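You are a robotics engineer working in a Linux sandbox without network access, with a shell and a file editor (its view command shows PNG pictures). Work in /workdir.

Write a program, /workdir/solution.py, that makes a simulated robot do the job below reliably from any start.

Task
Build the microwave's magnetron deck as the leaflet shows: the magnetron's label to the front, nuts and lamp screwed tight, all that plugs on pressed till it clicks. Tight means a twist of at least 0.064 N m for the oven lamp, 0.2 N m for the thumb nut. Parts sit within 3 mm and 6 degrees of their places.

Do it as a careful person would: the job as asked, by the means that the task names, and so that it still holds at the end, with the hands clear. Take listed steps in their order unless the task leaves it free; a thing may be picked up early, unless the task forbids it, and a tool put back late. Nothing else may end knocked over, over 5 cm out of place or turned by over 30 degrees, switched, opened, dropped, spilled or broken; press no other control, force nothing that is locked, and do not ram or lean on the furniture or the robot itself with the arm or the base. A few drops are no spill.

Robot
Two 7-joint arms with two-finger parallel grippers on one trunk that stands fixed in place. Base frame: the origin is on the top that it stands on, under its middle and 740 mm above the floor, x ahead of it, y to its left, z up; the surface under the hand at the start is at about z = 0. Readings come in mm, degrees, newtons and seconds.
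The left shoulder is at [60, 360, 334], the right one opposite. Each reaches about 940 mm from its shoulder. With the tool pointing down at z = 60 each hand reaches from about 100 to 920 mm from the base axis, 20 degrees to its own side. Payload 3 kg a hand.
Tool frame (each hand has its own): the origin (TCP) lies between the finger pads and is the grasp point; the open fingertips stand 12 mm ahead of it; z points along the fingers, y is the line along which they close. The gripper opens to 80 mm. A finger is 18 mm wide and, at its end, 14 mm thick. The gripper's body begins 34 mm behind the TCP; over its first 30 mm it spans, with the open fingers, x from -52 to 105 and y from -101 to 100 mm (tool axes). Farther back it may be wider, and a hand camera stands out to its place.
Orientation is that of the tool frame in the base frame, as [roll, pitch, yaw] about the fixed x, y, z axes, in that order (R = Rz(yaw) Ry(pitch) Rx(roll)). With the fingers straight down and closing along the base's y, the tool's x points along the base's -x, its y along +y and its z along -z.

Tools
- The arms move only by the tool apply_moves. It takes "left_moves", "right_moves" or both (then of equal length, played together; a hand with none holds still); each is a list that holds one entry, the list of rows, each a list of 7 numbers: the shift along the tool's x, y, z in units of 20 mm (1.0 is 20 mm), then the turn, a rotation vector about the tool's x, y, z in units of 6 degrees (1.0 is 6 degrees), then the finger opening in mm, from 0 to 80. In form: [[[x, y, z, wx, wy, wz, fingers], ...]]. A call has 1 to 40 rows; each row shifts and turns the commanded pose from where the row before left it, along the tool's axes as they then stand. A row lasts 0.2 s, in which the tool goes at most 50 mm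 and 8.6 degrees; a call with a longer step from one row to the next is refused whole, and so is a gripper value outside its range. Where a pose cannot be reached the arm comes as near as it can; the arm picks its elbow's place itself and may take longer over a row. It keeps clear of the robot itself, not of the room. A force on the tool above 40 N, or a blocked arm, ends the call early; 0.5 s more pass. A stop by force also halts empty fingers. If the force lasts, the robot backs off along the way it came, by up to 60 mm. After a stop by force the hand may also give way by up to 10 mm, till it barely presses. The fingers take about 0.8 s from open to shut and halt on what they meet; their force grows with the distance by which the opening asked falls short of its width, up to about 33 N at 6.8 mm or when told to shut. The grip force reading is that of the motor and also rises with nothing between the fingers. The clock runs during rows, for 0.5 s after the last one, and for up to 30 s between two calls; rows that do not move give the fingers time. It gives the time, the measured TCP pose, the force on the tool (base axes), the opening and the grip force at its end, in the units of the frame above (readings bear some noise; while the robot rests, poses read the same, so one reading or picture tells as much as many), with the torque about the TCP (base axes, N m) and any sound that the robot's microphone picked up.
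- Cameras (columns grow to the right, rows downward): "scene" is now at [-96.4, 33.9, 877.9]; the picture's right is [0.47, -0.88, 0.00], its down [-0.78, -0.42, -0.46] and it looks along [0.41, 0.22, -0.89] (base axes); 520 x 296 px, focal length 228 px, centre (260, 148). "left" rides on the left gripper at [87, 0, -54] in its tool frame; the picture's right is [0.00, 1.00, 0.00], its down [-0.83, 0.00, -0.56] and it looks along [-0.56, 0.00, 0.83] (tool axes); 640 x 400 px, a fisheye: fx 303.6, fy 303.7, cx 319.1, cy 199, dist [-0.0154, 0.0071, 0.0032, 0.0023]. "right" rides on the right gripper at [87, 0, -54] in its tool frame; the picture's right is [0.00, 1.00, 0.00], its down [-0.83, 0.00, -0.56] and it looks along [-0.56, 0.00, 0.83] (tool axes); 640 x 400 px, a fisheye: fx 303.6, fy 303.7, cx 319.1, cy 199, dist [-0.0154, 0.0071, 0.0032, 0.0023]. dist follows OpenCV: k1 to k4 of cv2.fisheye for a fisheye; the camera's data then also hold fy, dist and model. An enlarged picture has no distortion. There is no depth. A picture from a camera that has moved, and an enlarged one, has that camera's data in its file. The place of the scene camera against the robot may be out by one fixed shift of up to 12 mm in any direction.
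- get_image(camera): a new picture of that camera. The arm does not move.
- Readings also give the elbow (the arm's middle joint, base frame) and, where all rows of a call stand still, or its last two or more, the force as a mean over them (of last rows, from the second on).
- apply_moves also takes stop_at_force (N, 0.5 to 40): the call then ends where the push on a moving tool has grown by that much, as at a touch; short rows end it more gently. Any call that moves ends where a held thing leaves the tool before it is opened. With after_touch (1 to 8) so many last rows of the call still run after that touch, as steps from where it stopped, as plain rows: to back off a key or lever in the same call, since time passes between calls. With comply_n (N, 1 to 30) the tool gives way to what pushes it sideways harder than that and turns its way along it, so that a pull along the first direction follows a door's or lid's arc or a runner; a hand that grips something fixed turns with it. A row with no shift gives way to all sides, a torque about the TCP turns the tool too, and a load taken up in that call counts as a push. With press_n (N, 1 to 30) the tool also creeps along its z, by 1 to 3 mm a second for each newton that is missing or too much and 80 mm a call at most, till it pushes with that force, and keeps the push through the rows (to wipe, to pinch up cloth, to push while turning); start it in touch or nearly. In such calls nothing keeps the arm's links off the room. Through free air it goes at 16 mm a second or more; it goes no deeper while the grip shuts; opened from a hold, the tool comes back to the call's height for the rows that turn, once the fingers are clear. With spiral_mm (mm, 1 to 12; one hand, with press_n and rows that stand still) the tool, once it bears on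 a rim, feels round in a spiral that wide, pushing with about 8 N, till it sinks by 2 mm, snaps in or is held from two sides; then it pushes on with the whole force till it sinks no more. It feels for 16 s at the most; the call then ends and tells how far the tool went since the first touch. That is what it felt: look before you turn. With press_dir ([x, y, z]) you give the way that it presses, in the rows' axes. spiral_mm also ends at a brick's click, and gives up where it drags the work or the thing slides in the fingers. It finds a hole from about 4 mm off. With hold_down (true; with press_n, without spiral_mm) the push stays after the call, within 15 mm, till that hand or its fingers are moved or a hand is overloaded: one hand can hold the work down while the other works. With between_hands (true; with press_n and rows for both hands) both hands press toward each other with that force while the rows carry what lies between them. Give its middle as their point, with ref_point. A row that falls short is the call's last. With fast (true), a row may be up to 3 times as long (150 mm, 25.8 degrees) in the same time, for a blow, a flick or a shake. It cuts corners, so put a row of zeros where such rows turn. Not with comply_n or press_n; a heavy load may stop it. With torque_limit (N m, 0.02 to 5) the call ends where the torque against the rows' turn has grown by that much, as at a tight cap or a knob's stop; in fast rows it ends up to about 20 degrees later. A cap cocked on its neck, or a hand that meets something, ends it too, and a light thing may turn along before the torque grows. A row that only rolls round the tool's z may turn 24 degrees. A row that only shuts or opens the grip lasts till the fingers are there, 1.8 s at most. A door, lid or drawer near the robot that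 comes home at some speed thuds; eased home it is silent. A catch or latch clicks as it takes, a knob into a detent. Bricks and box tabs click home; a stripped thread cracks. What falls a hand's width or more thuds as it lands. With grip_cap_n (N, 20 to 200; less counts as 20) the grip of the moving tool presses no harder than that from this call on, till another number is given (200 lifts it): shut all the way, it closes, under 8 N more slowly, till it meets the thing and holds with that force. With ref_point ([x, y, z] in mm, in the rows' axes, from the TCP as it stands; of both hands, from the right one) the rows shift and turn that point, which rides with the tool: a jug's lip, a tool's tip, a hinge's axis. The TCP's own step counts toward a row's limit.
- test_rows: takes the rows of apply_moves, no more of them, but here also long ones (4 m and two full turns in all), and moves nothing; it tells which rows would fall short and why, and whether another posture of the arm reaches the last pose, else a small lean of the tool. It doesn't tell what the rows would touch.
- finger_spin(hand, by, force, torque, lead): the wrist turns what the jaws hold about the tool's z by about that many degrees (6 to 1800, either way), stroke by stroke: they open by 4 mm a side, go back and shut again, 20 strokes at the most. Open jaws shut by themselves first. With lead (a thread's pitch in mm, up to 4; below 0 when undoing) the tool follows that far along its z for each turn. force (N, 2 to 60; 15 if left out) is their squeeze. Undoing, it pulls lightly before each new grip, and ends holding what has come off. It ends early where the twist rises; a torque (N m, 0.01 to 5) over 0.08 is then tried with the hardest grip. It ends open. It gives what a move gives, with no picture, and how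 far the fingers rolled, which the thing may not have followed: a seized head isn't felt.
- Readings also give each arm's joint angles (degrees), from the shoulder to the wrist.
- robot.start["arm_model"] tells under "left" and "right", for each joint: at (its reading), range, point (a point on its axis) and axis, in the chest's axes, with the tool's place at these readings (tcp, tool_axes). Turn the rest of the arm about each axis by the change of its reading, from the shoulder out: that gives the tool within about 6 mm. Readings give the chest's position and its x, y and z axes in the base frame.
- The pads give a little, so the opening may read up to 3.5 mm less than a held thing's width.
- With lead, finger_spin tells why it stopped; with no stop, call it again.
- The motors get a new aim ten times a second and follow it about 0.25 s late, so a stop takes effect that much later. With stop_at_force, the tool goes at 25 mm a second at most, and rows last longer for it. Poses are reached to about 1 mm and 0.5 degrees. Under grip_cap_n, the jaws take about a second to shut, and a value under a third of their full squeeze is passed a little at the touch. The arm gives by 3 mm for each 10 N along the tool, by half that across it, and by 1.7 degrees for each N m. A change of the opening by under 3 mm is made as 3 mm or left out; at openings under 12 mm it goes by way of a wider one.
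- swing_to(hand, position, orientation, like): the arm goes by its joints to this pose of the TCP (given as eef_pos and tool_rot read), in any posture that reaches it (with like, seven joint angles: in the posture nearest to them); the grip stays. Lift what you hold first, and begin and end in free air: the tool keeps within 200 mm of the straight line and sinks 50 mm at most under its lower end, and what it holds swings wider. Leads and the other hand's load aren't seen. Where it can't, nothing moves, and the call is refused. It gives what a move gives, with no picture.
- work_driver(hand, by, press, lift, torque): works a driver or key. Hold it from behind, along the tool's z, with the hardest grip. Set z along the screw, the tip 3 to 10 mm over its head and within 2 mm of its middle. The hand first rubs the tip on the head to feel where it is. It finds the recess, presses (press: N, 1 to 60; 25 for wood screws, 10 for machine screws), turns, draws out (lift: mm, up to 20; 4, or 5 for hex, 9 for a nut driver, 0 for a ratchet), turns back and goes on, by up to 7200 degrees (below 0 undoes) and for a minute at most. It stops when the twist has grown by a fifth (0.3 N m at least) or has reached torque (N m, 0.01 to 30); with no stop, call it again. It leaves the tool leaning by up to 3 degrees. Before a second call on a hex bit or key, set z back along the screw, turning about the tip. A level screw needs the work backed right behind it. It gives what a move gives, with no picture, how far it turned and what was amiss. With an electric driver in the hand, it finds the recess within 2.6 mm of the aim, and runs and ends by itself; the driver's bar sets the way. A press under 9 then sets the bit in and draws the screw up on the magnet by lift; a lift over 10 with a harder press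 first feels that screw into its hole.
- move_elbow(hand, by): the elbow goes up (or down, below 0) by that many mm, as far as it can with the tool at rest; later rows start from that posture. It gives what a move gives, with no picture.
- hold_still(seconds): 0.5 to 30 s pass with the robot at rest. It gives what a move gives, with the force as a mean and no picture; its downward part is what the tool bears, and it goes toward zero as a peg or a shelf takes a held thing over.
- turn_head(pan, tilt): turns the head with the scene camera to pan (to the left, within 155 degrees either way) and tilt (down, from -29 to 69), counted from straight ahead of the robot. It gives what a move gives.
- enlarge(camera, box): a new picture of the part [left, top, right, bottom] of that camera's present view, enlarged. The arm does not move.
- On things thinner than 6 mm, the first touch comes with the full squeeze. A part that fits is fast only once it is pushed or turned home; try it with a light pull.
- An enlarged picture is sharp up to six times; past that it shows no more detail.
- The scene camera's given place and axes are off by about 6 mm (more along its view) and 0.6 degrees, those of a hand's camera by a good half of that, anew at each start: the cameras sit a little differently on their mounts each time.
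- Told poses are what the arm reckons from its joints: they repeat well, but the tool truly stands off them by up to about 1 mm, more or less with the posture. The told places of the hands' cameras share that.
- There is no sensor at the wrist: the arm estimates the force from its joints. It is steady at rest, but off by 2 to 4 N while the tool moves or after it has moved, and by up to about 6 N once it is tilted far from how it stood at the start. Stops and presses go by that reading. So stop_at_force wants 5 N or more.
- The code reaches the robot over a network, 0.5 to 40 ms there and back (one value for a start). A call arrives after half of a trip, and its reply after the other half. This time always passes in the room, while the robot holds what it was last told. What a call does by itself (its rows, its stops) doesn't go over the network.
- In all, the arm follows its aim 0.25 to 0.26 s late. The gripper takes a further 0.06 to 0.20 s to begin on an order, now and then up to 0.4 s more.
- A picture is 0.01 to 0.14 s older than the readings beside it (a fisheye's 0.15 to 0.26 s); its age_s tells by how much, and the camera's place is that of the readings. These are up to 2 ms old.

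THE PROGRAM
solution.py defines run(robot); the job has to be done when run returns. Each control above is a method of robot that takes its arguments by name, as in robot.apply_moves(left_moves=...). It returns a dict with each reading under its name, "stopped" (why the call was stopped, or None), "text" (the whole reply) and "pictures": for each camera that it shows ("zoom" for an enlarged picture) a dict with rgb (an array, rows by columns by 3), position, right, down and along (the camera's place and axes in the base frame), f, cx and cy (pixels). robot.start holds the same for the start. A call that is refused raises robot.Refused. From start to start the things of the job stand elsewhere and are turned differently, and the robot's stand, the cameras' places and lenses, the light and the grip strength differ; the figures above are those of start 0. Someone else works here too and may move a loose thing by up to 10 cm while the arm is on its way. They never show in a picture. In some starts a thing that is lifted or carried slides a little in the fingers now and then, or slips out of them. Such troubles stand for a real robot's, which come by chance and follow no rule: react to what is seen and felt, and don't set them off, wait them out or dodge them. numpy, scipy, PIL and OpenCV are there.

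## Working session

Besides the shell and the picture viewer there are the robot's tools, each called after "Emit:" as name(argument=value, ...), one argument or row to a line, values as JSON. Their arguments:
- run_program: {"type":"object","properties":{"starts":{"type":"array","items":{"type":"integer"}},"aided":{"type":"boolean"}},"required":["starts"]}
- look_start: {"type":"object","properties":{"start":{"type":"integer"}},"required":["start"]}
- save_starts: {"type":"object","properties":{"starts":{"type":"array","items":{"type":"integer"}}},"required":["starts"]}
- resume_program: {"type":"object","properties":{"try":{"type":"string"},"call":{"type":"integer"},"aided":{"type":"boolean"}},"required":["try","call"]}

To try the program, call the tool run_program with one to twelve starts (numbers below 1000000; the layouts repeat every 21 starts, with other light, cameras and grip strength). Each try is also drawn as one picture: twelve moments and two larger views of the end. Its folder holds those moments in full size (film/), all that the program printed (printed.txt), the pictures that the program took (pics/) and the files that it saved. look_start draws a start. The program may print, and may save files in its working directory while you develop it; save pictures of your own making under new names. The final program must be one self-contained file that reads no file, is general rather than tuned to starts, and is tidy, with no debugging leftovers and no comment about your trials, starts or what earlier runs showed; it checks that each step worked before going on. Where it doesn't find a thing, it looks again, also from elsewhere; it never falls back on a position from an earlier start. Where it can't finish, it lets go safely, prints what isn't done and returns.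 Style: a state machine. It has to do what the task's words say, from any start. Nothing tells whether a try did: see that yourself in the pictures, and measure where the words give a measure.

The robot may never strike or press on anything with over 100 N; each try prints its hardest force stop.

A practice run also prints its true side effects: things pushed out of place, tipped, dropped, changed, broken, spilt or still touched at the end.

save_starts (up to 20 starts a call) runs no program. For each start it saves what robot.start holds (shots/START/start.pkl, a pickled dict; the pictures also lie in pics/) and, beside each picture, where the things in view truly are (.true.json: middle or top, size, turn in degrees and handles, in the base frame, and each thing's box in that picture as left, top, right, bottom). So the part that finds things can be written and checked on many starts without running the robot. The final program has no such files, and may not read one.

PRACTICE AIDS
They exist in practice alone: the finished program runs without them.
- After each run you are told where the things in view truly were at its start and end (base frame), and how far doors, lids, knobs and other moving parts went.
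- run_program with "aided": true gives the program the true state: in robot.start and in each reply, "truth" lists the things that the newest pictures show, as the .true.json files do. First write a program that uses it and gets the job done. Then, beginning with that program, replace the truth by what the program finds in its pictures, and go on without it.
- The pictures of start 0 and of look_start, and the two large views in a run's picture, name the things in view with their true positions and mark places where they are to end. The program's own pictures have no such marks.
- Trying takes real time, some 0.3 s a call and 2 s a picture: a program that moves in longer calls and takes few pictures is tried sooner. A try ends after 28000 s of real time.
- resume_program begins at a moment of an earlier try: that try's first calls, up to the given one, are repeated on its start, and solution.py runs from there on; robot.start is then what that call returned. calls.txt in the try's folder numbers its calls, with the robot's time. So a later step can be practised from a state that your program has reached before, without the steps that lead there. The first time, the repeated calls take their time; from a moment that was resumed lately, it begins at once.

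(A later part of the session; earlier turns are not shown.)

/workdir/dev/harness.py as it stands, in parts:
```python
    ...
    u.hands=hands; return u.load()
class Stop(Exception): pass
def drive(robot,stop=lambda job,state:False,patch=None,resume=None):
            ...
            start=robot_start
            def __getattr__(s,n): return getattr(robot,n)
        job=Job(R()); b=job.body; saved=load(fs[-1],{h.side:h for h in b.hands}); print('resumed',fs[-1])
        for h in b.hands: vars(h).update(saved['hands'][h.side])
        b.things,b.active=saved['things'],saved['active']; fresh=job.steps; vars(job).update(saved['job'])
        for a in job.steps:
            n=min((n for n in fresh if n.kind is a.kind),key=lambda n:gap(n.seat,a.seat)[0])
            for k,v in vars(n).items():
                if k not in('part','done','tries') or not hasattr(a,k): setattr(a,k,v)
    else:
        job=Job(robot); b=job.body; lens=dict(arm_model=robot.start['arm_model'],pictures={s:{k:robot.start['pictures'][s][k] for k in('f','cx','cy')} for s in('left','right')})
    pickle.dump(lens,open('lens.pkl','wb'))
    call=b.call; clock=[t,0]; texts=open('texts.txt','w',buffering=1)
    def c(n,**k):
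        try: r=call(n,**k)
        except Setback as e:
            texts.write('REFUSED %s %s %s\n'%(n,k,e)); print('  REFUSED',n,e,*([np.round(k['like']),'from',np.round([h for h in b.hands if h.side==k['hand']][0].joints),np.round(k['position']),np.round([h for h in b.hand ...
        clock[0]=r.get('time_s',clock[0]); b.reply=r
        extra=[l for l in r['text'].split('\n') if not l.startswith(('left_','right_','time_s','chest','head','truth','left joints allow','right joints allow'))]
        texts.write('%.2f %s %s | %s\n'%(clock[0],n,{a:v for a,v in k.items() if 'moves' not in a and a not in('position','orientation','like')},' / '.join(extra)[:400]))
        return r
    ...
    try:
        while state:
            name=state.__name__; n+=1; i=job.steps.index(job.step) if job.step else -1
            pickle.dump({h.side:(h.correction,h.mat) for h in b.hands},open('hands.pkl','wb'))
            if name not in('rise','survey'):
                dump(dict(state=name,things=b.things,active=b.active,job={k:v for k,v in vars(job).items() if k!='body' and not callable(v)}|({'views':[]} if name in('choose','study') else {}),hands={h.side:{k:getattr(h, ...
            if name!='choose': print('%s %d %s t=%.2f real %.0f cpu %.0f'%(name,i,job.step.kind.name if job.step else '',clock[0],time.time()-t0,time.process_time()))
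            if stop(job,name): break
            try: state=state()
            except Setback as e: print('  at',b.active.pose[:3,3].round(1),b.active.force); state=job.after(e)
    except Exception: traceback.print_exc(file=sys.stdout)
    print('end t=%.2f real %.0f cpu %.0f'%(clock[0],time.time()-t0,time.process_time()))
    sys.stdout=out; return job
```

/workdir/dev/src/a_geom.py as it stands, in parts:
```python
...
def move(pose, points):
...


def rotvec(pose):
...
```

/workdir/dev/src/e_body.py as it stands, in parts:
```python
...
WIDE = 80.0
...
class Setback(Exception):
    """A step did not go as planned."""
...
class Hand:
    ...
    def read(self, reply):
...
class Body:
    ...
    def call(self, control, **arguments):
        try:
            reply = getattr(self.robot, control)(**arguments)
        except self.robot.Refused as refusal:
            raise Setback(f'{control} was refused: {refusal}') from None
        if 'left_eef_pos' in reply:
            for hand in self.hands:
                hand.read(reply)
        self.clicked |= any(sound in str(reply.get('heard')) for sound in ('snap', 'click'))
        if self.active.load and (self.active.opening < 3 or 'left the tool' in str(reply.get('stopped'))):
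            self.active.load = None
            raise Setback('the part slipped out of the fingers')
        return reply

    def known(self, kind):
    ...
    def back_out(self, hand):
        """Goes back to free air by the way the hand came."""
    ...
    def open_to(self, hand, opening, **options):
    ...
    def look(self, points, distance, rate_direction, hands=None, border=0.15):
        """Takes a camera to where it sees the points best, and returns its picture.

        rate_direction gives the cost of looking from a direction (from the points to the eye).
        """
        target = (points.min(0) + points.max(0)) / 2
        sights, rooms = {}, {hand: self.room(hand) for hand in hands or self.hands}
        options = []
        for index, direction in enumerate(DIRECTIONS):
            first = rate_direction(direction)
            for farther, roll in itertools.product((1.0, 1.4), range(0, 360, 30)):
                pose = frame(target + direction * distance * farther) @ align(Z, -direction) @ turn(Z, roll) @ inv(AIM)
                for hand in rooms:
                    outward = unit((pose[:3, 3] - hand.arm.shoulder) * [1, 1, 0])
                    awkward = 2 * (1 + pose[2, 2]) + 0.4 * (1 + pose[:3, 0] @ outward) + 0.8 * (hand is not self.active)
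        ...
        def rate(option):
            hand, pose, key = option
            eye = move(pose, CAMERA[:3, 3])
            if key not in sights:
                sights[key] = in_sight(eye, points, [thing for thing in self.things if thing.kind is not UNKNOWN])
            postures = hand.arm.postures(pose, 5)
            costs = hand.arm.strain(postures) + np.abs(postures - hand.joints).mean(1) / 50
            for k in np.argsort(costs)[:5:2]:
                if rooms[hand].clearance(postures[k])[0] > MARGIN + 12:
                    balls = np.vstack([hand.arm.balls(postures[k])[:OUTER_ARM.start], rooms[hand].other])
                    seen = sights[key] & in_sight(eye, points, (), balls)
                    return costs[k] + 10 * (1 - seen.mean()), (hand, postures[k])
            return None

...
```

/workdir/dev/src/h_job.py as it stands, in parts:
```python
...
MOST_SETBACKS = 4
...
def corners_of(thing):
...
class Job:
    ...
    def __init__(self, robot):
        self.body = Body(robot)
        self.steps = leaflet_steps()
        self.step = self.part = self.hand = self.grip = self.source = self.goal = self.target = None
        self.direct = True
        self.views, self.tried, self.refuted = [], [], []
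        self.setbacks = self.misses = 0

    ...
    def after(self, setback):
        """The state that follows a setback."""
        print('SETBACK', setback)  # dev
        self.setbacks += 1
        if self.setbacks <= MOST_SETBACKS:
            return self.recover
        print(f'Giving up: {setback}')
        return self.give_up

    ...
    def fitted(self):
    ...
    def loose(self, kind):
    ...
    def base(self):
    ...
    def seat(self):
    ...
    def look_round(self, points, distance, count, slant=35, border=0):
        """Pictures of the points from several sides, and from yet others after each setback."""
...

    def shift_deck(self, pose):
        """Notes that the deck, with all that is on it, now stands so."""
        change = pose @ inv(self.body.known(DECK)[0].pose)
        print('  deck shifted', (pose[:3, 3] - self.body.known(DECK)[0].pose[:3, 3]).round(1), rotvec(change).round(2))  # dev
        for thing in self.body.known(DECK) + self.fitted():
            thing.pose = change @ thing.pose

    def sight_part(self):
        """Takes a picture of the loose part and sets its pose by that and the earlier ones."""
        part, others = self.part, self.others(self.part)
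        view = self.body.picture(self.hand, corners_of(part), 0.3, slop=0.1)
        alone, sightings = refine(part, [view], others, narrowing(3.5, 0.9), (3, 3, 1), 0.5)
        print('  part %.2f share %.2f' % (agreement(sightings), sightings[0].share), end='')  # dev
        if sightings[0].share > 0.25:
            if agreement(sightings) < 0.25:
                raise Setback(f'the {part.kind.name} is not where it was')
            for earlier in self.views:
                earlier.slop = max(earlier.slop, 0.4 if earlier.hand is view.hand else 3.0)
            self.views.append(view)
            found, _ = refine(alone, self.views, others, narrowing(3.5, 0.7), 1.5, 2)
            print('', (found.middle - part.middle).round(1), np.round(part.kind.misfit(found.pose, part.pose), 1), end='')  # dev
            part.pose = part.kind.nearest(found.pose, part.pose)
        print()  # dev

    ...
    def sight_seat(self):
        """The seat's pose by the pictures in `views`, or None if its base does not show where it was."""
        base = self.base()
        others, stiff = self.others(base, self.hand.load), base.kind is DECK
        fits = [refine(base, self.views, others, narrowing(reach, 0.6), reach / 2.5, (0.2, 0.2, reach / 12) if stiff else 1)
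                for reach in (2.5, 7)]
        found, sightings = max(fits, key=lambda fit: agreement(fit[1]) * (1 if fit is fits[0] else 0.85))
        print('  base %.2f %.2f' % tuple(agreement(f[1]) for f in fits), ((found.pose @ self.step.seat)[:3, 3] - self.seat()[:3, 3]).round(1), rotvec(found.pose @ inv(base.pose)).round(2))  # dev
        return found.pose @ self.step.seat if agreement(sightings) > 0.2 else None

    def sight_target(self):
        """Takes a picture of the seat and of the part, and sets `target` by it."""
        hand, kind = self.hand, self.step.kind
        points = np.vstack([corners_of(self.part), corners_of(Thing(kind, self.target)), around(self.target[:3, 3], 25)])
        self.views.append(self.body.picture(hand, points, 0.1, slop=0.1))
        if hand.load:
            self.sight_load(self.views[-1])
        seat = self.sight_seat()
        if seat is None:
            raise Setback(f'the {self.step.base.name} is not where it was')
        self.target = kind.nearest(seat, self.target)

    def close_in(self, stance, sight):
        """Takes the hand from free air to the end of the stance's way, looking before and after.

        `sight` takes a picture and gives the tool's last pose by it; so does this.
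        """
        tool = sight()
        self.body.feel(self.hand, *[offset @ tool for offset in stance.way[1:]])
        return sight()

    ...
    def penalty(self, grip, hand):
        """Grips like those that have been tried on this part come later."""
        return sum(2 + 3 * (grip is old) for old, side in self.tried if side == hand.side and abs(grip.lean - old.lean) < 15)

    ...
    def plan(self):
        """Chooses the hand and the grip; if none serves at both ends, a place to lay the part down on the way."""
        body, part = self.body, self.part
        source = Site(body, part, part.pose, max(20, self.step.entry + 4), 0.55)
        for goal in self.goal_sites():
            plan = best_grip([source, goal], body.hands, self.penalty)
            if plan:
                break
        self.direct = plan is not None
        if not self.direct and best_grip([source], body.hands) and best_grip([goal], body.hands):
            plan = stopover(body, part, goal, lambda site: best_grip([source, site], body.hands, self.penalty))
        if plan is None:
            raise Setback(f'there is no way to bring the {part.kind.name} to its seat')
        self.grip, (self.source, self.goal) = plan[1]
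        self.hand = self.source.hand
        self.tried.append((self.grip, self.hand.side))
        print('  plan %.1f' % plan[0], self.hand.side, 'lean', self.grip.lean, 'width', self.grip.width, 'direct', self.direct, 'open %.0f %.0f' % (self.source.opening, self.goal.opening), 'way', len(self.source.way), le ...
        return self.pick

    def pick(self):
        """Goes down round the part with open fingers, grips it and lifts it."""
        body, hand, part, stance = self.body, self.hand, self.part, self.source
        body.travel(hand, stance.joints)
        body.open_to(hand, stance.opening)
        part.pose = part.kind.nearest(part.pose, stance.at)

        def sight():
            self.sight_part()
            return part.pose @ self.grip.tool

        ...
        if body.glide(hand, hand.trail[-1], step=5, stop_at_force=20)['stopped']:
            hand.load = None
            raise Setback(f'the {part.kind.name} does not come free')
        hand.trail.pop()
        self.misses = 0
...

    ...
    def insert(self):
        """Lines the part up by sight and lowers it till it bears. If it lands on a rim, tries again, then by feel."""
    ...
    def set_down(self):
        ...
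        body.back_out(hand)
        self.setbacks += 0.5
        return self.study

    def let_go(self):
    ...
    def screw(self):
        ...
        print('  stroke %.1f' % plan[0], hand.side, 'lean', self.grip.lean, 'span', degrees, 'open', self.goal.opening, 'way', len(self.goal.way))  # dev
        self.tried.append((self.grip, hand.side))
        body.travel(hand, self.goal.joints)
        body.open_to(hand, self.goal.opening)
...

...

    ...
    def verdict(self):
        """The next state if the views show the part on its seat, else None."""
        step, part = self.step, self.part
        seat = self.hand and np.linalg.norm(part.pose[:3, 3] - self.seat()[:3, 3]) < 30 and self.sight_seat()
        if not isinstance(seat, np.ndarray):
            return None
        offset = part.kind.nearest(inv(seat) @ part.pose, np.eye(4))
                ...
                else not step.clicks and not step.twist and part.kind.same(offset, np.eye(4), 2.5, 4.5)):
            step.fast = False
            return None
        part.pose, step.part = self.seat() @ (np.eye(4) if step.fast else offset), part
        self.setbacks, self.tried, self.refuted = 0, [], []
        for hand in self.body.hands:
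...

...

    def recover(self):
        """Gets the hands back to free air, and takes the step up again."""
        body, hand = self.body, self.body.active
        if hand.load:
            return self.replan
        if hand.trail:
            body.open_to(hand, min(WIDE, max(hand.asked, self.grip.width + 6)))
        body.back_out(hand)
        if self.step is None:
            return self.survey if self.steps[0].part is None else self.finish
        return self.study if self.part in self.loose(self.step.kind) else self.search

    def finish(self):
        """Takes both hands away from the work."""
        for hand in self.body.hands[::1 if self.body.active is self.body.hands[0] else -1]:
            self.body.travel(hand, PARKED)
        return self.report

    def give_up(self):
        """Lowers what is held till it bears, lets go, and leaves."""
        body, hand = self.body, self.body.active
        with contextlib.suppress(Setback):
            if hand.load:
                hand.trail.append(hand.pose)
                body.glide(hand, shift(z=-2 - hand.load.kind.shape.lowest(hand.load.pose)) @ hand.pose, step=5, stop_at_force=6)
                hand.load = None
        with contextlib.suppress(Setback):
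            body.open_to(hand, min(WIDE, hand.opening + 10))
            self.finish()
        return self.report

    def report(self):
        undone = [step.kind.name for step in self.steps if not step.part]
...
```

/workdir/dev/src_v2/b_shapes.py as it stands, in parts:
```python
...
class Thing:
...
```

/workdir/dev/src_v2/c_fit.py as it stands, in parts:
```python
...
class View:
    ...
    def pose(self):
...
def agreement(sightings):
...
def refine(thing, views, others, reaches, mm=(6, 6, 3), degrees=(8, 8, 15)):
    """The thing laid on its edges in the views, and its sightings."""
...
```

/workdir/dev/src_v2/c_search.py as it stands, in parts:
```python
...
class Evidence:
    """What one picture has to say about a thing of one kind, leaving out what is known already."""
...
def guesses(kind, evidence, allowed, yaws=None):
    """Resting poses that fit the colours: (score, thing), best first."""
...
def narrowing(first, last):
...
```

```bash
cd /workdir/dev; python3 - <<'E'
p='src/h_job.py'; s=open(p).read()
def rep(a,b,n=1):
    global s
    assert s.count(a)>=1,a
    s=s.replace(a,b) if n==0 else s.replace(a,b,n)
rep('''        self.setbacks += 1
        if self.setbacks <= MOST_SETBACKS:''','''        self.setbacks += 1
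        if self.grip:
            self.tried.append((self.grip, self.hand))
        if self.setbacks <= MOST_SETBACKS:''')
rep("for old, side in self.tried if side == hand.side and abs(grip.lean - old.lean) < 15)","for old, user in self.tried if user is hand and abs(grip.lean - old.lean) < 15)")
rep("        self.tried.append((self.grip, self.hand.side))\n","")
rep("        self.tried.append((self.grip, hand.side))\n","")
rep('''        self.setbacks += 0.5
        return self.study
''','''        self.setbacks += 1
        return self.study if self.setbacks <= MOST_SETBACKS else self.give_up
''')
rep('''        self.setbacks += 0.5
        return agreement(sightings) > 0.25 and self.verdict() or self.study
''','''        state = agreement(sightings) > 0.25 and self.verdict()
        if not state:
            raise Setback(f'the {part.kind.name} does not sit right')
        return state
''')
rep('''        seat = self.hand and np.linalg.norm(part.pose[:3, 3] - self.seat()[:3, 3]) < 30 and self.sight_seat()
        if not isinstance(seat, np.ndarray):
''','''        seat = self.sight_seat() if gap(part.pose, self.seat())[0] < 30 else None
        if seat is None:
''')
rep("            step.fast = False\n            return None","            return None")
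rep("self.others(base, self.hand.load), base.kind","self.others(base, *[hand.load for hand in self.body.hands]), base.kind")
rep('''        body, part = self.body, self.part
        source =''','''        body, part = self.body, self.part
        self.step.fast = False
        source =''')
rep('''            hand.load = None
            raise Setback(f'the {part.kind.name} does not come free')''','''            hand.load, self.step.fast = None, self.step.clicks
            raise Setback(f'the {part.kind.name} does not come free')''')
rep("self.setbacks, self.tried, self.refuted = 0, [], []","self.setbacks, self.grip, self.tried, self.refuted = 0, None, [], []")
rep('''        if seat is None:
            raise Setback(f'the {self.step.base.name}''','''        if seat is None:
            self.astray = True
            raise Setback(f'the {self.step.base.name}''')
rep("        self.direct = True\n        self.views,","        self.direct, self.astray = True, False\n        self.views,")
a=s.index("    def shift_deck("); b=s.index("    def sight_part(")
s=s[:a]+s[b:]
a=s.index("    def recover("); b=s.index("    def finish(")
s=s[:a]+'''    def recover(self):
        """Gets the hands back to free air, and takes the step up again."""
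        for hand in self.body.hands:
            if hand.trail and not hand.load:
                self.body.open_to(hand, min(WIDE, max(hand.asked, self.grip.width + 6)))
            self.body.back_out(hand)
        if self.step is None:
            return self.finish if self.fitted() else self.survey
        if self.astray:
            return self.locate
        if any(hand.load for hand in self.body.hands):
            return self.replan
        return self.study if self.part in self.loose(self.step.kind) else self.search

    def locate(self):
        """Finds the deck anew, and with it all that is fitted."""
        deck, fits = self.body.known(DECK)[0], []
        views = self.look_round(corners_of(deck), 450, 2, 15, 0.2)
        others = self.others(deck, *self.fitted())
        found = guesses(DECK, [Evidence(view, DECK, others) for view in views], self.body.on_table)
        for guess in [deck] + [thing for _, thing in found[:3]]:
            riders = [Thing(part.kind, guess.pose @ inv(deck.pose) @ part.pose) for part in self.fitted()]
            fits.append(refine(guess, views, others + riders, narrowing(15, 1.5), *DECK.slack))
        change = max(fits, key=lambda fit: agreement(fit[1]))[0].pose @ inv(deck.pose)
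        print('  deck', [round(agreement(f[1]), 2) for f in fits], (move(change, deck.middle) - deck.middle).round(1), rotvec(change).round(2))  # dev
        on_deck = [part for part in self.loose(self.step.kind) if gap(part.pose, self.seat())[0] < 15]
        for thing in [deck, *self.fitted(), *on_deck]:
            thing.pose = change @ thing.pose
        self.astray = False
        return self.recover

'''+s[b:]
rep('''        body, hand = self.body, self.body.active
        with''','''        body, hand = self.body, self.hand or self.body.active
        with''')
rep('''        """Takes the hand from free air to the end of the stance's way, looking before and after.

        `sight` takes a picture and gives the tool's last pose by it; so does this.
        """''','''        """Takes the hand along the stance's way. Before and after, `sight` looks and gives the pose to make for."""''')
open(p,'w').write(s)
p='src/e_body.py'; s=open(p).read()
rep('''        if self.active.load and (self.active.opening < 3 or 'left the tool' in str(reply.get('stopped'))):
            self.active.load = None
            raise Setback('the part slipped out of the fingers')
''','''        for hand in self.hands:
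            if hand.load and (hand.opening < 3 or 'left the tool' in str(reply.get('stopped'))):
                hand.load = None
                raise Setback('the part slipped out of the fingers')
''')
rep("for hand in hands or self.hands}","for hand in hands or self.hands if not hand.load}")
open(p,'w').write(s)
p='harness.py'; s=open(p).read()
rep("if k not in('part','done','tries')","if k not in('part','fast')")
rep('''            try: state=state()
''','''            try:
                state=state()
                if name in('study','check') and job.part: truth(job,b)
''')
rep("except Setback as e: print('  at',","except Setback as e:\n                if name in('study','check','pick','carry','insert') and job.part: truth(job,b)\n                print('  at',")
rep("class Stop(","""TN={'magnetron deck':'deck','mesh gasket':'gasket','fan motor':'motor','air duct':'duct','rubber grommet':'grommet','thumb nut':'nut','thermal cutout':'cutout','filter box lid':'lid','blower wheel':'wheel','cartridge fuse':'fuse','power relay':'relay','terminal boot':'boot','oven lamp':'lamp'}
def truth(job,b):
    p=job.part; ts=[t for t in getattr(b,'truth',None) or [] if TN.get(t['name'],t['name'])==p.kind.name]
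    if ts:
        t=min(ts,key=lambda t:np.linalg.norm(t['centre']-p.middle)); print('  TRUE',np.array(t['centre']),'yaw',t['yaw'],'tilt',t['tilt'],'mine',(p.middle-t['centre']).round(1),'yaw %.0f'%np.degrees(np.arctan2(p.pose[1,0],p.pose[0,0])) if p.kind.fold<3 else '')
class Stop(""")
rep("b.reply=r\n","b.reply=r\n        if n=='enlarge': b.truth=r.get('truth')\n")
open(p,'w').write(s)
E
cat > lg.sh <<'E'
#!/bin/bash
# lg.sh RUN [from-pattern] [width]: compact log
for d in /workdir/runs/$1; do echo "== $d"; sed -n "/${2:-study}/,\$p" $d/log.txt | sed 's/ *\[v[0-9]*\]//g; s/ real .*//' | grep -v "^plan\|^pick\|^carry\|^press\|^insert\|^check\|^Traceback\|^    [a-z~ ]*[ =(]" | tr -s ' ' | cut -c1-${3:-170}; done
E
cat > ../solution.py <<'E'
import sys,os; sys.path.insert(0,'/workdir/dev')
import harness
from lib import *
ORD={1:[0,1,4,7,12],13:[2,3,5,9,10],5:[15,16,17,11],2:[13,14,17,15,16],4:[2,3,6,9,10,11],7:[11,17,13,14,15,16]}
def run(robot):
    k=int(os.getcwd().split('start')[-1])
    harness.drive(robot, patch=lambda j: setattr(j,'steps',[j.steps[i] for i in ORD[k]]))
E
python3 -m pyflakes --version; cat src/*.py > /tmp/all.py; python3 -m pyflakes /tmp/all.py; python3 -c "import harness"
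```

```text
python3.13: No module named pyflakes
python3.13: No module named pyflakes
```

Emit:
run_program(
  starts=[1,13,5,2,4,7],
  aided=true,
)

```text
start 1: the program ran to its end; ended at 1334 s after 622 calls; force stops 1, the hardest at 48 N; side effects: none; picture: runs/020_start1/film.png
truly, at the start (base frame, mm): magnetron deck middle [310.0, 58.0, 30.0], turned -94.0 degrees; mesh gasket middle [478.0, 170.0, 19.0], turned -90.0 degrees; magnetron middle [237.0, 381.0, 54.0], turned 84.0 degrees; fan motor middle [321.0, -233.0, 27.0], turned -89.0 degrees; air duct middle [376.0, 514.0, 50.0], turned -159.0 degrees; capacitor middle [572.0, -273.0, 45.0], turned -161.0 degrees; thumb nut middle [259.0, -324.0, 16.0], turned -94.0 degrees; thumb nut middle [236.0, -378.0, 16.0], turned -124.0 degrees; thumb nut middle [318.0, -328.0, 16.0], turned -94.0 degrees; thumb nut middle [314.0, -384.0, 16.0], turned -94.0 degrees; thermal cutout middle [556.0, 458.0, 10.0], turned -16.0 degrees; filter box lid middle [478.0, 245.0, 20.0], turned -90.0 degrees; cartridge fuse middle [479.0, -135.0, 21.0], turned -90.0 degrees; power relay middle [491.0, -185.0, 22.0], turned 37.0 degrees; terminal boot middle [472.0, 24.0, 10.0], turned 83.0 degrees; oven lamp middle [461.0, 345.0, 20.0], turned -62.0 degrees
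truly, at the end (base frame, mm): magnetron deck middle [309.0, 57.0, 30.0], turned -94.0 degrees; mesh gasket middle [478.0, 170.0, 19.0], turned -90.0 degrees; magnetron middle [237.0, 381.0, 54.0], turned 84.0 degrees; fan motor middle [305.0, -8.0, 50.0], turned -95.0 degrees; air duct middle [376.0, 514.0, 50.0], turned -159.0 degrees; capacitor middle [572.0, -273.0, 45.0], turned -161.0 degrees; rubber grommet middle [237.0, -3.0, 18.0], turned 71.0 degrees; rubber grommet middle [372.0, -14.0, 18.0], turned -163.0 degrees; thumb nut middle [236.0, -3.0, 34.0], turned -60.0 degrees; thumb nut middle [236.0, -378.0, 16.0], turned -124.0 degrees; thumb nut middle [319.0, -328.0, 16.0], turned -94.0 degrees; thumb nut middle [315.0, -384.0, 16.0], turned -94.0 degrees; thermal cutout middle [556.0, 458.0, 10.0], turned -16.0 degrees; filter box lid middle [478.0, 245.0, 20.0], turned -90.0 degrees; blower wheel middle [305.0, -8.0, 77.0], turned -31.0 degrees; cartridge fuse middle [479.0, -135.0, 21.0], turned -90.0 degrees

start 13: the program ran to its end; ended at 333 s after 106 calls; force stops 0; side effects: none; picture: runs/020_start13/film.png
truly, at the start (base frame, mm): magnetron deck middle [315.0, 56.0, 30.0], turned -91.0 degrees; mesh gasket middle [478.0, 170.0, 19.0], turned -90.0 degrees; magnetron middle [318.0, 344.0, 65.0], turned -85.0 degrees; fan motor middle [606.0, -269.0, 27.0], turned -167.0 degrees; air duct middle [437.0, 543.0, 50.0], turned -108.0 degrees; rubber grommet middle [415.0, -388.0, 6.0], turned -75.0 degrees; rubber grommet middle [517.0, -385.0, 6.0], turned 84.0 degrees; thumb nut middle [245.0, -292.0, 16.0], turned -106.0 degrees; thumb nut middle [230.0, -346.0, 16.0], turned -106.0 degrees; thumb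 nut middle [303.0, -308.0, 16.0], turned -106.0 degrees; thumb nut middle [287.0, -362.0, 16.0], turned -106.0 degrees; thermal cutout middle [571.0, 401.0, 10.0], turned -60.0 degrees; filter box lid middle [255.0, 481.0, 12.0], turned -103.0 degrees; blower wheel middle [61.0, 125.0, 14.0], turned 54.0 degrees; cartridge fuse middle [479.0, -135.0, 21.0], turned -90.0 degrees; power relay middle [401.0, -253.0, 14.0], turned 33.0 degrees
truly, at the end (base frame, mm): magnetron deck middle [315.0, 56.0, 30.0], turned -91.0 degrees; mesh gasket middle [478.0, 170.0, 19.0], turned -90.0 degrees; magnetron middle [318.0, 344.0, 65.0], turned -85.0 degrees; fan motor middle [606.0, -269.0, 27.0], turned -167.0 degrees; air duct middle [437.0, 543.0, 50.0], turned -108.0 degrees; thumb nut middle [245.0, -292.0, 16.0], turned -106.0 degrees; thumb nut middle [230.0, -346.0, 16.0], turned -106.0 degrees; thumb nut middle [303.0, -308.0, 16.0], turned -106.0 degrees; thumb nut middle [287.0, -362.0, 16.0], turned -106.0 degrees; thermal cutout middle [571.0, 401.0, 10.0], turned -60.0 degrees; filter box lid middle [255.0, 481.0, 12.0], turned -103.0 degrees; blower wheel middle [61.0, 125.0, 14.0], turned 54.0 degrees; cartridge fuse middle [479.0, -135.0, 21.0], turned -90.0 degrees; power relay middle [401.0, -253.0, 14.0], turned 33.0 degrees; terminal boot middle [296.0, -206.0, 10.0], turned -124.0 degrees; oven lamp middle [478.0, 370.0, 35.0], turned -90.0 degrees

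start 5: the program ran to its end; ended at 486 s after 298 calls; force stops 0; side effects: none; picture: runs/020_start5/film.png
truly, at the start (base frame, mm): magnetron deck middle [313.0, 50.0, 30.0], turned -90.0 degrees; mesh gasket middle [478.0, 170.0, 19.0], turned -90.0 degrees; magnetron middle [231.0, 391.0, 65.0], turned -118.0 degrees; fan motor middle [72.0, -180.0, 27.0], turned -49.0 degrees; air duct middle [309.0, 577.0, 50.0], turned -31.0 degrees; capacitor middle [448.0, -417.0, 45.0], turned 23.0 degrees; thumb nut middle [244.0, -322.0, 16.0], turned -85.0 degrees; thumb nut middle [249.0, -378.0, 16.0], turned -85.0 degrees; thumb nut middle [308.0, -326.0, 16.0], turned 113.0 degrees; thumb nut middle [309.0, -372.0, 16.0], turned -85.0 degrees; thermal cutout middle [432.0, 289.0, 14.0], turned -178.0 degrees; filter box lid middle [579.0, 406.0, 12.0], turned -39.0 degrees; blower wheel middle [129.0, 125.0, 14.0], turned -13.0 degrees; cartridge fuse middle [471.0, -139.0, 21.0], turned -92.0 degrees; power relay middle [467.0, -25.0, 18.0], turned 109.0 degrees; terminal boot middle [401.0, -239.0, 10.0], turned 111.0 degrees
truly, at the end (base frame, mm): magnetron deck middle [313.0, 50.0, 30.0], turned -90.0 degrees; mesh gasket middle [478.0, 170.0, 19.0], turned -90.0 degrees; magnetron middle [231.0, 391.0, 65.0], turned -118.0 degrees; fan motor middle [72.0, -180.0, 27.0], turned -49.0 degrees; air duct middle [309.0, 577.0, 50.0], turned -31.0 degrees; capacitor middle [373.0, -115.0, 57.0], turned -88.0 degrees; thumb nut middle [244.0, -322.0, 16.0], turned -85.0 degrees; thumb nut middle [249.0, -378.0, 16.0], turned -85.0 degrees; thumb nut middle [308.0, -326.0, 16.0], turned 113.0 degrees; thumb nut middle [309.0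, -372.0, 16.0], turned -85.0 degrees; thermal cutout middle [432.0, 289.0, 14.0], turned -178.0 degrees; filter box lid middle [579.0, 406.0, 12.0], turned -39.0 degrees; blower wheel middle [129.0, 125.0, 14.0], turned -13.0 degrees; cartridge fuse middle [471.0, -139.0, 21.0], turned -92.0 degrees; power relay middle [467.0, -25.0, 18.0], turned 109.0 degrees; terminal boot middle [401.0, -239.0, 10.0], turned 111.0 degrees

start 2: the program ran to its end; ended at 918 s after 563 calls; force stops 0; side effects: none; picture: runs/020_start2/film.png
truly, at the start (base frame, mm): magnetron deck middle [261.0, 49.0, 30.0], turned -87.0 degrees; mesh gasket middle [474.0, 173.0, 19.0], turned -90.0 degrees; magnetron middle [281.0, 342.0, 65.0], turned -97.0 degrees; fan motor middle [181.0, -223.0, 27.0], turned 97.0 degrees; air duct middle [303.0, 458.0, 50.0], turned -110.0 degrees; capacitor middle [431.0, -325.0, 45.0], turned -67.0 degrees; rubber grommet middle [483.0, -421.0, 6.0], turned -3.0 degrees; thumb nut middle [299.0, -311.0, 16.0], turned -88.0 degrees; thumb nut middle [301.0, -367.0, 16.0], turned -88.0 degrees; thumb nut middle [359.0, -309.0, 16.0], turned -88.0 degrees; thumb nut middle [342.0, -384.0, 16.0], turned 169.0 degrees; thermal cutout middle [407.0, 88.0, 10.0], turned -55.0 degrees; filter box lid middle [474.0, 248.0, 20.0], turned -90.0 degrees; blower wheel middle [473.0, 508.0, 14.0], turned -106.0 degrees; cartridge fuse middle [456.0, -100.0, 21.0], turned -86.0 degrees; power relay middle [507.0, -313.0, 14.0], turned -155.0 degrees
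truly, at the end (base frame, mm): magnetron deck middle [261.0, 49.0, 30.0], turned -87.0 degrees; mesh gasket middle [474.0, 173.0, 19.0], turned -90.0 degrees; magnetron middle [281.0, 342.0, 65.0], turned -97.0 degrees; fan motor middle [181.0, -223.0, 27.0], turned 97.0 degrees; air duct middle [303.0, 458.0, 50.0], turned -110.0 degrees; capacitor middle [329.0, -112.0, 57.0], turned -87.0 degrees; rubber grommet middle [483.0, -421.0, 6.0], turned -3.0 degrees; thermal cutout middle [407.0, 88.0, 10.0], turned -55.0 degrees; filter box lid middle [474.0, 248.0, 20.0], turned -90.0 degrees; blower wheel middle [473.0, 508.0, 14.0], turned -106.0 degrees; cartridge fuse middle [203.0, -120.0, 26.0], turned -87.0 degrees; power relay middle [266.0, -116.0, 36.0], turned -87.0 degrees; terminal boot middle [399.0, 139.0, 10.0], turned -83.0 degrees; oven lamp middle [201.0, 237.0, 43.0], turned -38.0 degrees

start 4: the program ran to its end; ended at 340 s after 110 calls; force stops 0; side effects: none; picture: runs/020_start4/film.png
truly, at the start (base frame, mm): magnetron deck middle [292.0, 135.0, 30.0], turned -91.0 degrees; mesh gasket middle [478.0, 270.0, 19.0], turned -90.0 degrees; magnetron middle [330.0, 452.0, 65.0], turned -105.0 degrees; fan motor middle [316.0, -138.0, 27.0], turned -89.0 degrees; air duct middle [532.0, 591.0, 50.0], turned -57.0 degrees; capacitor middle [398.0, -349.0, 45.0], turned -47.0 degrees; thumb nut middle [315.0, -210.0, 16.0], turned -92.0 degrees; thumb nut middle [313.0, -266.0, 16.0], turned -92.0 degrees; thumb nut middle [364.0, -205.0, 16.0], turned 11.0 degrees; thumb nut middle [373.0, -268.0, 16.0], turned -92.0 degrees; thermal cutout middle [465.0, 80.0, 10.0], turned -113.0 degrees; filter box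 lid middle [238.0, 583.0, 12.0], turned 180.0 degrees; blower wheel middle [42.0, 531.0, 14.0], turned 22.0 degrees; cartridge fuse middle [464.0, -48.0, 21.0], turned -92.0 degrees; power relay middle [652.0, -196.0, 14.0], turned -3.0 degrees; terminal boot middle [124.0, -92.0, 10.0], turned 96.0 degrees
truly, at the end (base frame, mm): magnetron deck middle [292.0, 135.0, 30.0], turned -91.0 degrees; mesh gasket middle [478.0, 270.0, 19.0], turned -90.0 degrees; magnetron middle [330.0, 452.0, 65.0], turned -105.0 degrees; fan motor middle [316.0, -138.0, 27.0], turned -89.0 degrees; air duct middle [532.0, 591.0, 50.0], turned -57.0 degrees; capacitor middle [398.0, -349.0, 45.0], turned -47.0 degrees; thumb nut middle [364.0, -205.0, 16.0], turned 11.0 degrees; thermal cutout middle [465.0, 80.0, 10.0], turned -113.0 degrees; filter box lid middle [238.0, 583.0, 12.0], turned 180.0 degrees; blower wheel middle [42.0, 531.0, 14.0], turned 22.0 degrees; cartridge fuse middle [464.0, -48.0, 21.0], turned -92.0 degrees; power relay middle [652.0, -196.0, 14.0], turned -3.0 degrees; terminal boot middle [124.0, -92.0, 10.0], turned 96.0 degrees; oven lamp middle [478.0, 470.0, 35.0], turned -90.0 degrees

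start 7: the program ran to its end; ended at 485 s after 244 calls; force stops 0; side effects: none; picture: runs/020_start7/film.png
truly, at the start (base frame, mm): magnetron deck middle [253.0, 54.0, 30.0], turned -97.0 degrees; mesh gasket middle [447.0, 191.0, 19.0], turned -92.0 degrees; magnetron middle [288.0, 368.0, 65.0], turned -82.0 degrees; fan motor middle [308.0, -230.0, 27.0], turned -90.0 degrees; air duct middle [416.0, 573.0, 50.0], turned -124.0 degrees; capacitor middle [444.0, -268.0, 53.0], turned -157.0 degrees; thumb nut middle [254.0, -344.0, 16.0], turned -99.0 degrees; thumb nut middle [226.0, -408.0, 16.0], turned 100.0 degrees; thumb nut middle [313.0, -354.0, 16.0], turned -99.0 degrees; thumb nut middle [304.0, -409.0, 16.0], turned -99.0 degrees; thermal cutout middle [441.0, 288.0, 18.0], turned -176.0 degrees; filter box lid middle [520.0, 345.0, 16.0], turned -125.0 degrees; blower wheel middle [216.0, 482.0, 14.0], turned -30.0 degrees; cartridge fuse middle [457.0, -117.0, 21.0], turned -83.0 degrees; power relay middle [422.0, 61.0, 14.0], turned 175.0 degrees; terminal boot middle [483.0, -365.0, 10.0], turned -163.0 degrees
truly, at the end (base frame, mm): magnetron deck middle [253.0, 54.0, 30.0], turned -97.0 degrees; mesh gasket middle [447.0, 191.0, 19.0], turned -92.0 degrees; magnetron middle [288.0, 368.0, 65.0], turned -82.0 degrees; fan motor middle [308.0, -230.0, 27.0], turned -90.0 degrees; air duct middle [255.0, 72.0, 62.0], turned 83.0 degrees; capacitor middle [444.0, -268.0, 53.0], turned -157.0 degrees; thumb nut middle [254.0, -344.0, 16.0], turned -99.0 degrees; thumb nut middle [313.0, -354.0, 16.0], turned -99.0 degrees; thumb nut middle [304.0, -409.0, 16.0], turned -99.0 degrees; thermal cutout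 middle [441.0, 290.0, 18.0], turned 94.0 degrees; filter box lid middle [520.0, 345.0, 16.0], turned -125.0 degrees; blower wheel middle [216.0, 482.0, 14.0], turned -30.0 degrees; cartridge fuse middle [457.0, -117.0, 21.0], turned -83.0 degrees; power relay middle [422.0, 61.0, 14.0], turned 175.0 degrees; terminal boot middle [483.0, -365.0, 10.0], turned -163.0 degrees; oven lamp middle [225.0, 248.0, 52.0], turned -62.0 degrees
```

```bash
cd /workdir/dev; ./lg.sh '020_start1' study 400; ./lg.sh '020_start13'; ./lg.sh '020_start4'
```

```text
== /workdir/runs/020_start1
study 0 grommet t=96.80
 study 0.74 [0.8 0.5] [ 127. -119. 6.] [-0. 0. 1.]
 TRUE [ 127. -119. 6.] yaw 56.0 tilt 0 mine [0.4 0.2 0.1] 
 plan 6.8 left lean 0 width 19 direct True open 33 33 way 2 2
 part 0.69 share 1.00 [0.2 0.1 0.2] [0.3 0.1]
 part 0.74 share 1.00 [-0. -0. 0.1] [0.1 0. ]
 gripped 16.0 of 19.0 [0.4 0.1]
 in hand 0.38 (0.38, next 0.31) [-0.4 -0. 0. ] [ 0.2 0.4 -0. ] base 0.79 0.79 [ 0.4 -0.1 -0.2] [-0. 0.02 -0.02]
 in hand 0.34 (0.34, next 0.26) [-0.1 0. 0.1] [ 0.1 -0.1 -0. ] base 0.74 0.74 [ 0.4 -0.2 -0.2] [-0. 0.05 -0.01]
 off [-0.2 -0.5 35.4] [-0.2 -0.3 -0.1] down to 0.0 [-2.5 -0.3 -0.4]
 check 0.79 share 0.62 base 0.68 0.68 [ 0.6 -0.3 -0.1] [ 0.01 -0.01 -0.02]
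 verdict [-0.2 0.3 0.2] [ 0.1 -0.3 0. ] False
 TRUE [238. -2. 18.] yaw 71.0 tilt 0 mine [-0.5 -0.1 0.3] 
study 1 grommet t=183.40
 study 0.74 [1.2 1.1] [ 82. -165. 6.] [-0. 0. 1.]
 TRUE [ 82. -165. 6.] yaw -154.0 tilt 0 mine [-0.1 0.1 0.2] 
 plan 6.8 left lean 0 width 19 direct True open 33 33 way 3 2
 part 0.70 share 1.00 [-0.1 0.5 -0. ] [0.5 0.1]
 part 0.74 share 1.00 [ 0.1 -0.1 0. ] [0.2 0. ]
 gripped 14.8 of 19.0 [4.1 0.2]
 in hand 0.32 (0.32, next 0.25) [-1.3 0.1 -0.4] [-0.4 1.7 0. ] base 0.64 0.64 [ 0.2 -0.3 0.2] [ 0.02 -0.02 -0.02]
 in hand 0.31 (0.31, next 0.25) [-0. 0. 0.2] [-0.3 0.8 0. ] base 0.65 0.65 [ 0.3 -0.2 0.3] [ 0.01 -0.01 -0.02]
 off [-0.1 0.2 35.4] [ 0.4 -0.2 0.2] down to 1.7 [-0.4 0.9 -1.2]
 pressed to -0.3 [-1.3 7.7 10.5] False
 check 0.78 share 0.83 base 0.70 0.70 [0.3 0. 0.2] [-0.04 0.04 -0.02]
 verdict [0.7 0.1 0.1] [ 0.1 -0.1 0. ] False
 TRUE [373. -13. 18.] yaw -163.0 tilt 0 mine [-0. 0.2 0.2] 
study 2 motor t=265.90
 study 0.54 [0.4 0. ] [ 321. -233. 26.] [ 0. -0. 1.]
 TRUE [ 321. -233. 27.] yaw -89.0 tilt 0 mine [-0. 0.4 -0.1] yaw -89
 plan 5.3 left lean 0 width 54 direct True open 68 68 way 2 2
 part 0.61 share 1.00 [ 0.2 0. -0.6] [0.6 0.1]
 part 0.54 share 1.00 [-0.4 -0.2 -0. ] [0.5 0. ]
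 gripped 53.8 of 54.0 [0.7 0.4]
 in hand 0.47 (0.47, next 0.47) [ 0.4 -0.4 0.4] [ 0.1 0.3 -0.3] base 0.59 0.59 [ 0.4 -0.2 0.1] [ 0.01 0.12 -0.07]
 in hand 0.42 (0.39, next 0.42) [ 0.3 -0. -0.7] [-0. 0.1 -0. ] base 0.57 0.57 [ 0.4 -0.3 0.1] [-0.02 0.08 -0.06]
 off [-0.1 -0.4 23.1] [ 0.1 -0. -0. ] down to -0.6 [-1.9 -1.9 -3. ]
 check 0.47 share 0.97 base 0.60 0.60 [ 0.5 -0.4 -0. ] [-0.01 0.02 -0.01]
 verdict [-0.2 0.7 -0.9] [ 0.1 -0.2 -0. ] False
 TRUE [306. -7. 51.] yaw -94.0 tilt 0 mine [-0.3 -0. -0.9] yaw -94
study 3 nut t=324.70
 study 0.63 [0.5 0.7] [ 259. -324. 15.] [-0. 0. 1.]
 TRUE [ 259. -324. 16.] yaw -94.0 tilt 0 mine [-0.2 -0. -0.6] 
 plan 4.4 left lean 0 width 25.5 direct True open 40 40 way 2 2
 part 0.69 share 1.00 [ 0. -0. 0.] [0. 0.2]
 part 0.65 share 0.93 [ 0.1 -0.2 0. ] [0.2 0.1]
 gripped 25.4 of 25.5 [1.2 0.1]
 in hand 0.47 (0.11, next 0.47) [-0.4 -0.3 3.2] [0.2 0.1 0.1] base 0.57 0.58 [ 0.7 -0.5 -0.5] [-0.07 0.01 -0.15]
replan 3 nut t=361.70
 in hand 0.63 (0.63, next 0.50) [-0.2 0.3 -0.1] [-0.2 0. -0.1] base 0.49 0.50 [ 0.9 -0.5 -0.5] [ 0.02 0.04 -0.11]
 in hand 0.65 (0.65, next 0.53) [ 0. -0.2 -0. ] [0.2 0.1 0. ] base 0.49 0.49 [ 0.9 -0.5 -0.4] [ 0.02 0.04 -0.11]
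 off [ 0.1 -0.3 19.9] [ 0. 0.1 -0.4] down to 5.0 [-0.6 -1.9 0.2]
 check 0.60 share 1.00 base 0.62 0.66 [ 0.4 -0.6 -0.3] [ 0.06 -0.01 -0.13]
 verdict [-0.5 -0.4 5.4] [-0.1 -0.2 0. ] False
 TRUE [237. -2. 40.] yaw -16.0 tilt 0 mine [ 0.3 -0.3 0.8] 
screw 3 nut t=379.70
 stroke 9.2 right lean 0 span 75.0 open 34.5 way 3
 base 0.78 0.79 [-0.3 0. 0.1] [ 0. 0.01 -0.02]
 base 0.78 0.79 [-0.3 0. 0.1] [ 0. 0.01 -0.02]
 0.03 0.04 0.08 0.07 -0.13 -0.13 0.06 0.24 0.10 0.01 0.05 -0.13 -0.11 -0.10 -0.12 0.08 0.08 -0.16 0.09 -0.05 0.08 0.21 -0.08 -0.05 0.02 0.04 0.06 -0.04 0.08 -0.02 0.30 -0.03 0.13 0.23 0.12 -0.06 0.18 -0.01 0.03 -0.04 0.15 0.15 -0.03 0.18 -0.17 0.07 -0.05
 check 0.50 share 0.92 base 0.66 0.66 [-0.2 0.4 0.3] [0.01 0.02 0.03]
 verdict [-0.2 -0.3 -1. ] [-0.2 -0.1 -0. ] False
 TRUE [237. -2. 34.] yaw -47.0 tilt 0 mine [ 0.3 -0.3 0.4] 
screw 3 nut t=721.10
 stroke 8.9 right lean 0 span 75.0 open 34.5 way 3
 base 0.55 0.56 [-0.1 0.3 -0. ] [ 0. -0.01 -0.02]
 base 0.40 0.54 [ 0. 0.6 -1.8] [ 0.01 -0.05 -0.13]
 0.12 0.09 0.04 0.10 0.12 0.16 0.09 0.08 0.05 0.14 0.18 0.09 0.20 0.10 0.20 0.13 0.13 0.21 0.18 0.29 0.17 0.01 0.21 0.19 0.26 0.25 0.06 0.31 0.28 0.27 0.27 0.18 0.42 0.24 0.07 0.25 0.17 0.17 0.20 0.20 0.19 0.25 0.19 0.23 0.35 0.31 0.03
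 check 0.51 share 0.94 base 0.64 0.65 [-1.2 -0.2 0.3] [ 0.01 0.03 -0.14]
 verdict [-0.4 -0.4 -1.1] [ 0.2 -0.3 0. ] False
 TRUE [236. -3. 34.] yaw -58.0 tilt 0 mine [1.3 0.7 0.3] 
screw 3 nut t=1066.10
 stroke 8.9 right lean 0 span 75.0 open 34.5 way 3
 base 0.53 0.56 [-1.2 -0. -0.2] [ 0. -0. -0.07]
 base 0.39 0.78 [-1.2 -0.3 0.2] [ 0. 0. -0.12]
 -0.09 -0.16 0.22 0.05 0.07 0.02 0.15 0.06 0.19 -0.02 0.11 0.09 0.15 0.15
 check 0.52 share 0.94 base 0.63 0.64 [-1.3 -0.2 0.3] [-0.02 0.01 -0.14]
 verdict [-0.1 -0.3 -0.7] [-0.2 -0.3 0. ] True
 TRUE [236. -3. 34.] yaw -60.0 tilt 0 mine [1.3 0.7 1.4] 
study 4 wheel t=1176.60
 study 0.73 [1.2 0.2] [191. 561. 14.] [ 0. -0. 1.]
 TRUE [191. 562. 14.] yaw -167.0 tilt 0 mine [-0.4 -0.6 0.2] 
 plan 5.7 left lean 18 width 55 direct True open 69 69 way 2 2
 part 0.00 share 1.00 TRUE [130. 615. 14.] yaw -169.0 tilt 0 mine [ 60.6 -53.6 0.2] 
 at [190.9 562. 102.1] [-0.1 1.4 -1.4]
SETBACK the wheel is not where it was
recover 4 wheel t=1207.80
study 4 wheel t=1207.80
 TRUE [130. 615. 14.] yaw -169.0 tilt 0 mine [ 60.6 -53.6 0.2] 
 at [ 90.3 615.5 118.8] [-0.3 -1.3 1.1]
SETBACK the wheel is not where it was
recover 4 wheel t=1222.00
search 4 wheel t=1222.00
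study 4 wheel t=1230.60
 study 0.74 [0.9 0.1] [130. 614. 14.] [-0. -0. 1.]
 TRUE [130. 615. 14.] yaw -169.0 tilt 0 mine [-0.3 -1. 0.2] 
 plan 5.8 left lean 0 width 55 direct True open 69 69 way 2 2
 part 0.75 share 1.00 [ 0. 0. -0.] [0.1 0.1]
 part 0.72 share 1.00 [ 0.1 0.1 -0. ] [0.1 0. ]
 gripped 55.4 of 55.0 [0.9 0.1]
 REFUSED swing_to swing_to was refused: it found no way there; nothing moved [-13. 11. -35. 143. -68. 7. 36.] from [ -24. 23. -64. 156. -123. -24. 69.] [427. 713. 146.] [130. 614. 72.]
 REFUSED apply_moves the part slipped out of the fingers
 TRUE [130. 615. 14.] yaw -169.0 tilt 0 mine [168.4 98.4 72.1] 
 at [298.1 710.5 94.3] [ 0. -2.4 -0.4]
SETBACK the part slipped out of the fingers
recover 4 wheel t=1264.50
study 4 wheel t=1264.50
 study 0.82 [79.7 20.9] [275. 738. 14.] [-0. 0. 1.]
 TRUE [276. 739. 14.] yaw 164.0 tilt 0 mine [-0.6 -0.8 0.1] 
 plan 4.0 left lean -18 width 55 direct True open 69 69 way 2 2
 part 0.74 share 1.00 [0.3 0.1 0.1] [0.3 0.1]
 part 0.72 share 1.00 [-0. -0. 0.] [0.1 0. ]
 gripped 53.8 of 55.0 [0.3 0.5]
 in hand 0.53 (0.53, next 0.20) [-0.9 0. 0.2] [-0.2 0.1 -0.1] base 0.51 0.49 [-0.9 -1.3 0.3] [ 0.15 0.17 -0.8 ]
 in hand 0.60 (0.60, next 0.18) [ 0.1 -0. 0.2] [-0.1 -0. -0.2] base 0.50 0.50 [-0.9 -1.5 0.2] [ 0.23 0.02 -0.81]
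 off [-0.5 -0.6 17.3] [ 0. 0. -0.1] down to 1.2 [-0.6 1.1 1.6]
 pressed to -0.1 [-3.4 2. 16.8] True
 check 0.69 share 1.00 base 0.43 0.43 [-0.8 -1.4 0.2] [ 0.07 0.27 -0.56]
 verdict [ 0.1 -0.1 0.1] [0.2 0.1 0. ] True
 TRUE [305. -8. 77.] yaw -31.0 tilt 0 mine [ 0.7 1. -0.2] 
finish -1 t=1325.30
report -1 t=1333.70
The magnetron deck is built.
end t=1333.70
== /workdir/runs/020_start13
study 0 gasket t=98.40
 study 0.68 [1.3 0.3] [478. 170. 19.] [ 0. -0. 1.]
 TRUE [478. 170. 19.] yaw -90.0 tilt 0 mine [ 0.1 -0.3 -0.1] 
 at [480.8 119.5 155.4] [1. 1. 1.4]
SETBACK there is no way to bring the gasket to its seat
recover 0 gasket t=135.10
study 0 gasket t=135.10
 study 0.67 [0.1 0.1] [478. 170. 19.] [ 0. -0. 1.]
 TRUE [478. 170. 19.] yaw -90.0 tilt 0 mine [ 0.1 -0.4 -0.2] 
 at [506.4 212.5 154.8] [ 0.6 -1.3 1.2]
SETBACK there is no way to bring the gasket to its seat
recover 0 gasket t=173.00
study 0 gasket t=173.00
 study 0.70 [0.4 0.2] [478. 169. 19.] [0. 0. 1.]
 TRUE [478. 170. 19.] yaw -90.0 tilt 0 mine [ 0.1 -0.6 0.1] 
 at [486. 194.5 161.3] [ 1.1 -1.6 -0.2]
SETBACK there is no way to bring the gasket to its seat
recover 0 gasket t=214.10
study 0 gasket t=214.10
 study 0.70 [0.3 0.1] [478. 170. 19.] [0. 0. 1.]
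 TRUE [478. 170. 19.] yaw -90.0 tilt 0 mine [ 0.1 -0.4 -0.2] 
 at [439.9 116. 149. ] [ 1.4 -0.2 0.5]
SETBACK there is no way to bring the gasket to its seat
recover 0 gasket t=252.20
study 0 gasket t=252.20
 study 0.74 [0.2 0.1] [478. 170. 19.] [0. 0. 1.]
 TRUE [478. 170. 19.] yaw -90.0 tilt 0 mine [ 0.2 -0.5 -0.3] 
 at [484.1 235.2 148. ] [ 0.8 -1.8 0.1]
SETBACK there is no way to bring the gasket to its seat
Giving up: there is no way to bring the gasket to its seat
give_up 0 gasket t=294.90
report 0 gasket t=332.70
Not done: gasket, magnetron, nut, lid, cutout
end t=332.70
== /workdir/runs/020_start4
study 0 gasket t=100.90
 study 0.69 [0.4 0.5] [478. 270. 19.] [-0. 0. 1.]
 TRUE [478. 270. 19.] yaw -90.0 tilt 0 mine [-0.3 -0.3 0.4] 
 at [471.8 204.5 149.4] [-0.5 0.1 0.1]
SETBACK there is no way to bring the gasket to its seat
recover 0 gasket t=136.80
study 0 gasket t=136.80
 study 0.69 [0.5 0.2] [478. 270. 19.] [0. 0. 1.]
 TRUE [478. 270. 19.] yaw -90.0 tilt 0 mine [ 0.2 -0.3 0.1] 
 at [482.9 295.3 161.8] [ 0.1 -0.3 -1.9]
SETBACK there is no way to bring the gasket to its seat
recover 0 gasket t=178.40
study 0 gasket t=178.40
 study 0.71 [0.2 0.1] [478. 270. 19.] [-0. 0. 1.]
 TRUE [478. 270. 19.] yaw -90.0 tilt 0 mine [-0. -0.2 0.2] 
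 at [484.7 204.2 148.5] [-0.7 -0.7 0.2]
SETBACK there is no way to bring the gasket to its seat
recover 0 gasket t=222.20
study 0 gasket t=222.20
 study 0.70 [0.2 0. ] [478. 270. 19.] [-0. 0. 1.]
 TRUE [478. 270. 19.] yaw -90.0 tilt 0 mine [-0.1 -0.4 0.2] 
 at [439.9 216.7 148.6] [-1.6 -1.4 -0.5]
SETBACK there is no way to bring the gasket to its seat
recover 0 gasket t=263.90
study 0 gasket t=263.90
 study 0.70 [0.3 0. ] [478. 270. 19.] [-0. 0. 1.]
 TRUE [478. 270. 19.] yaw -90.0 tilt 0 mine [ 0. -0.2 -0. ] 
 at [489. 222.1 156.4] [-2.8 -1.3 0.2]
SETBACK there is no way to bring the gasket to its seat
Giving up: there is no way to bring the gasket to its seat
give_up 0 gasket t=304.00
report 0 gasket t=340.30
Not done: gasket, magnetron, nut, lid, cutout, duct
end t=340.30
```

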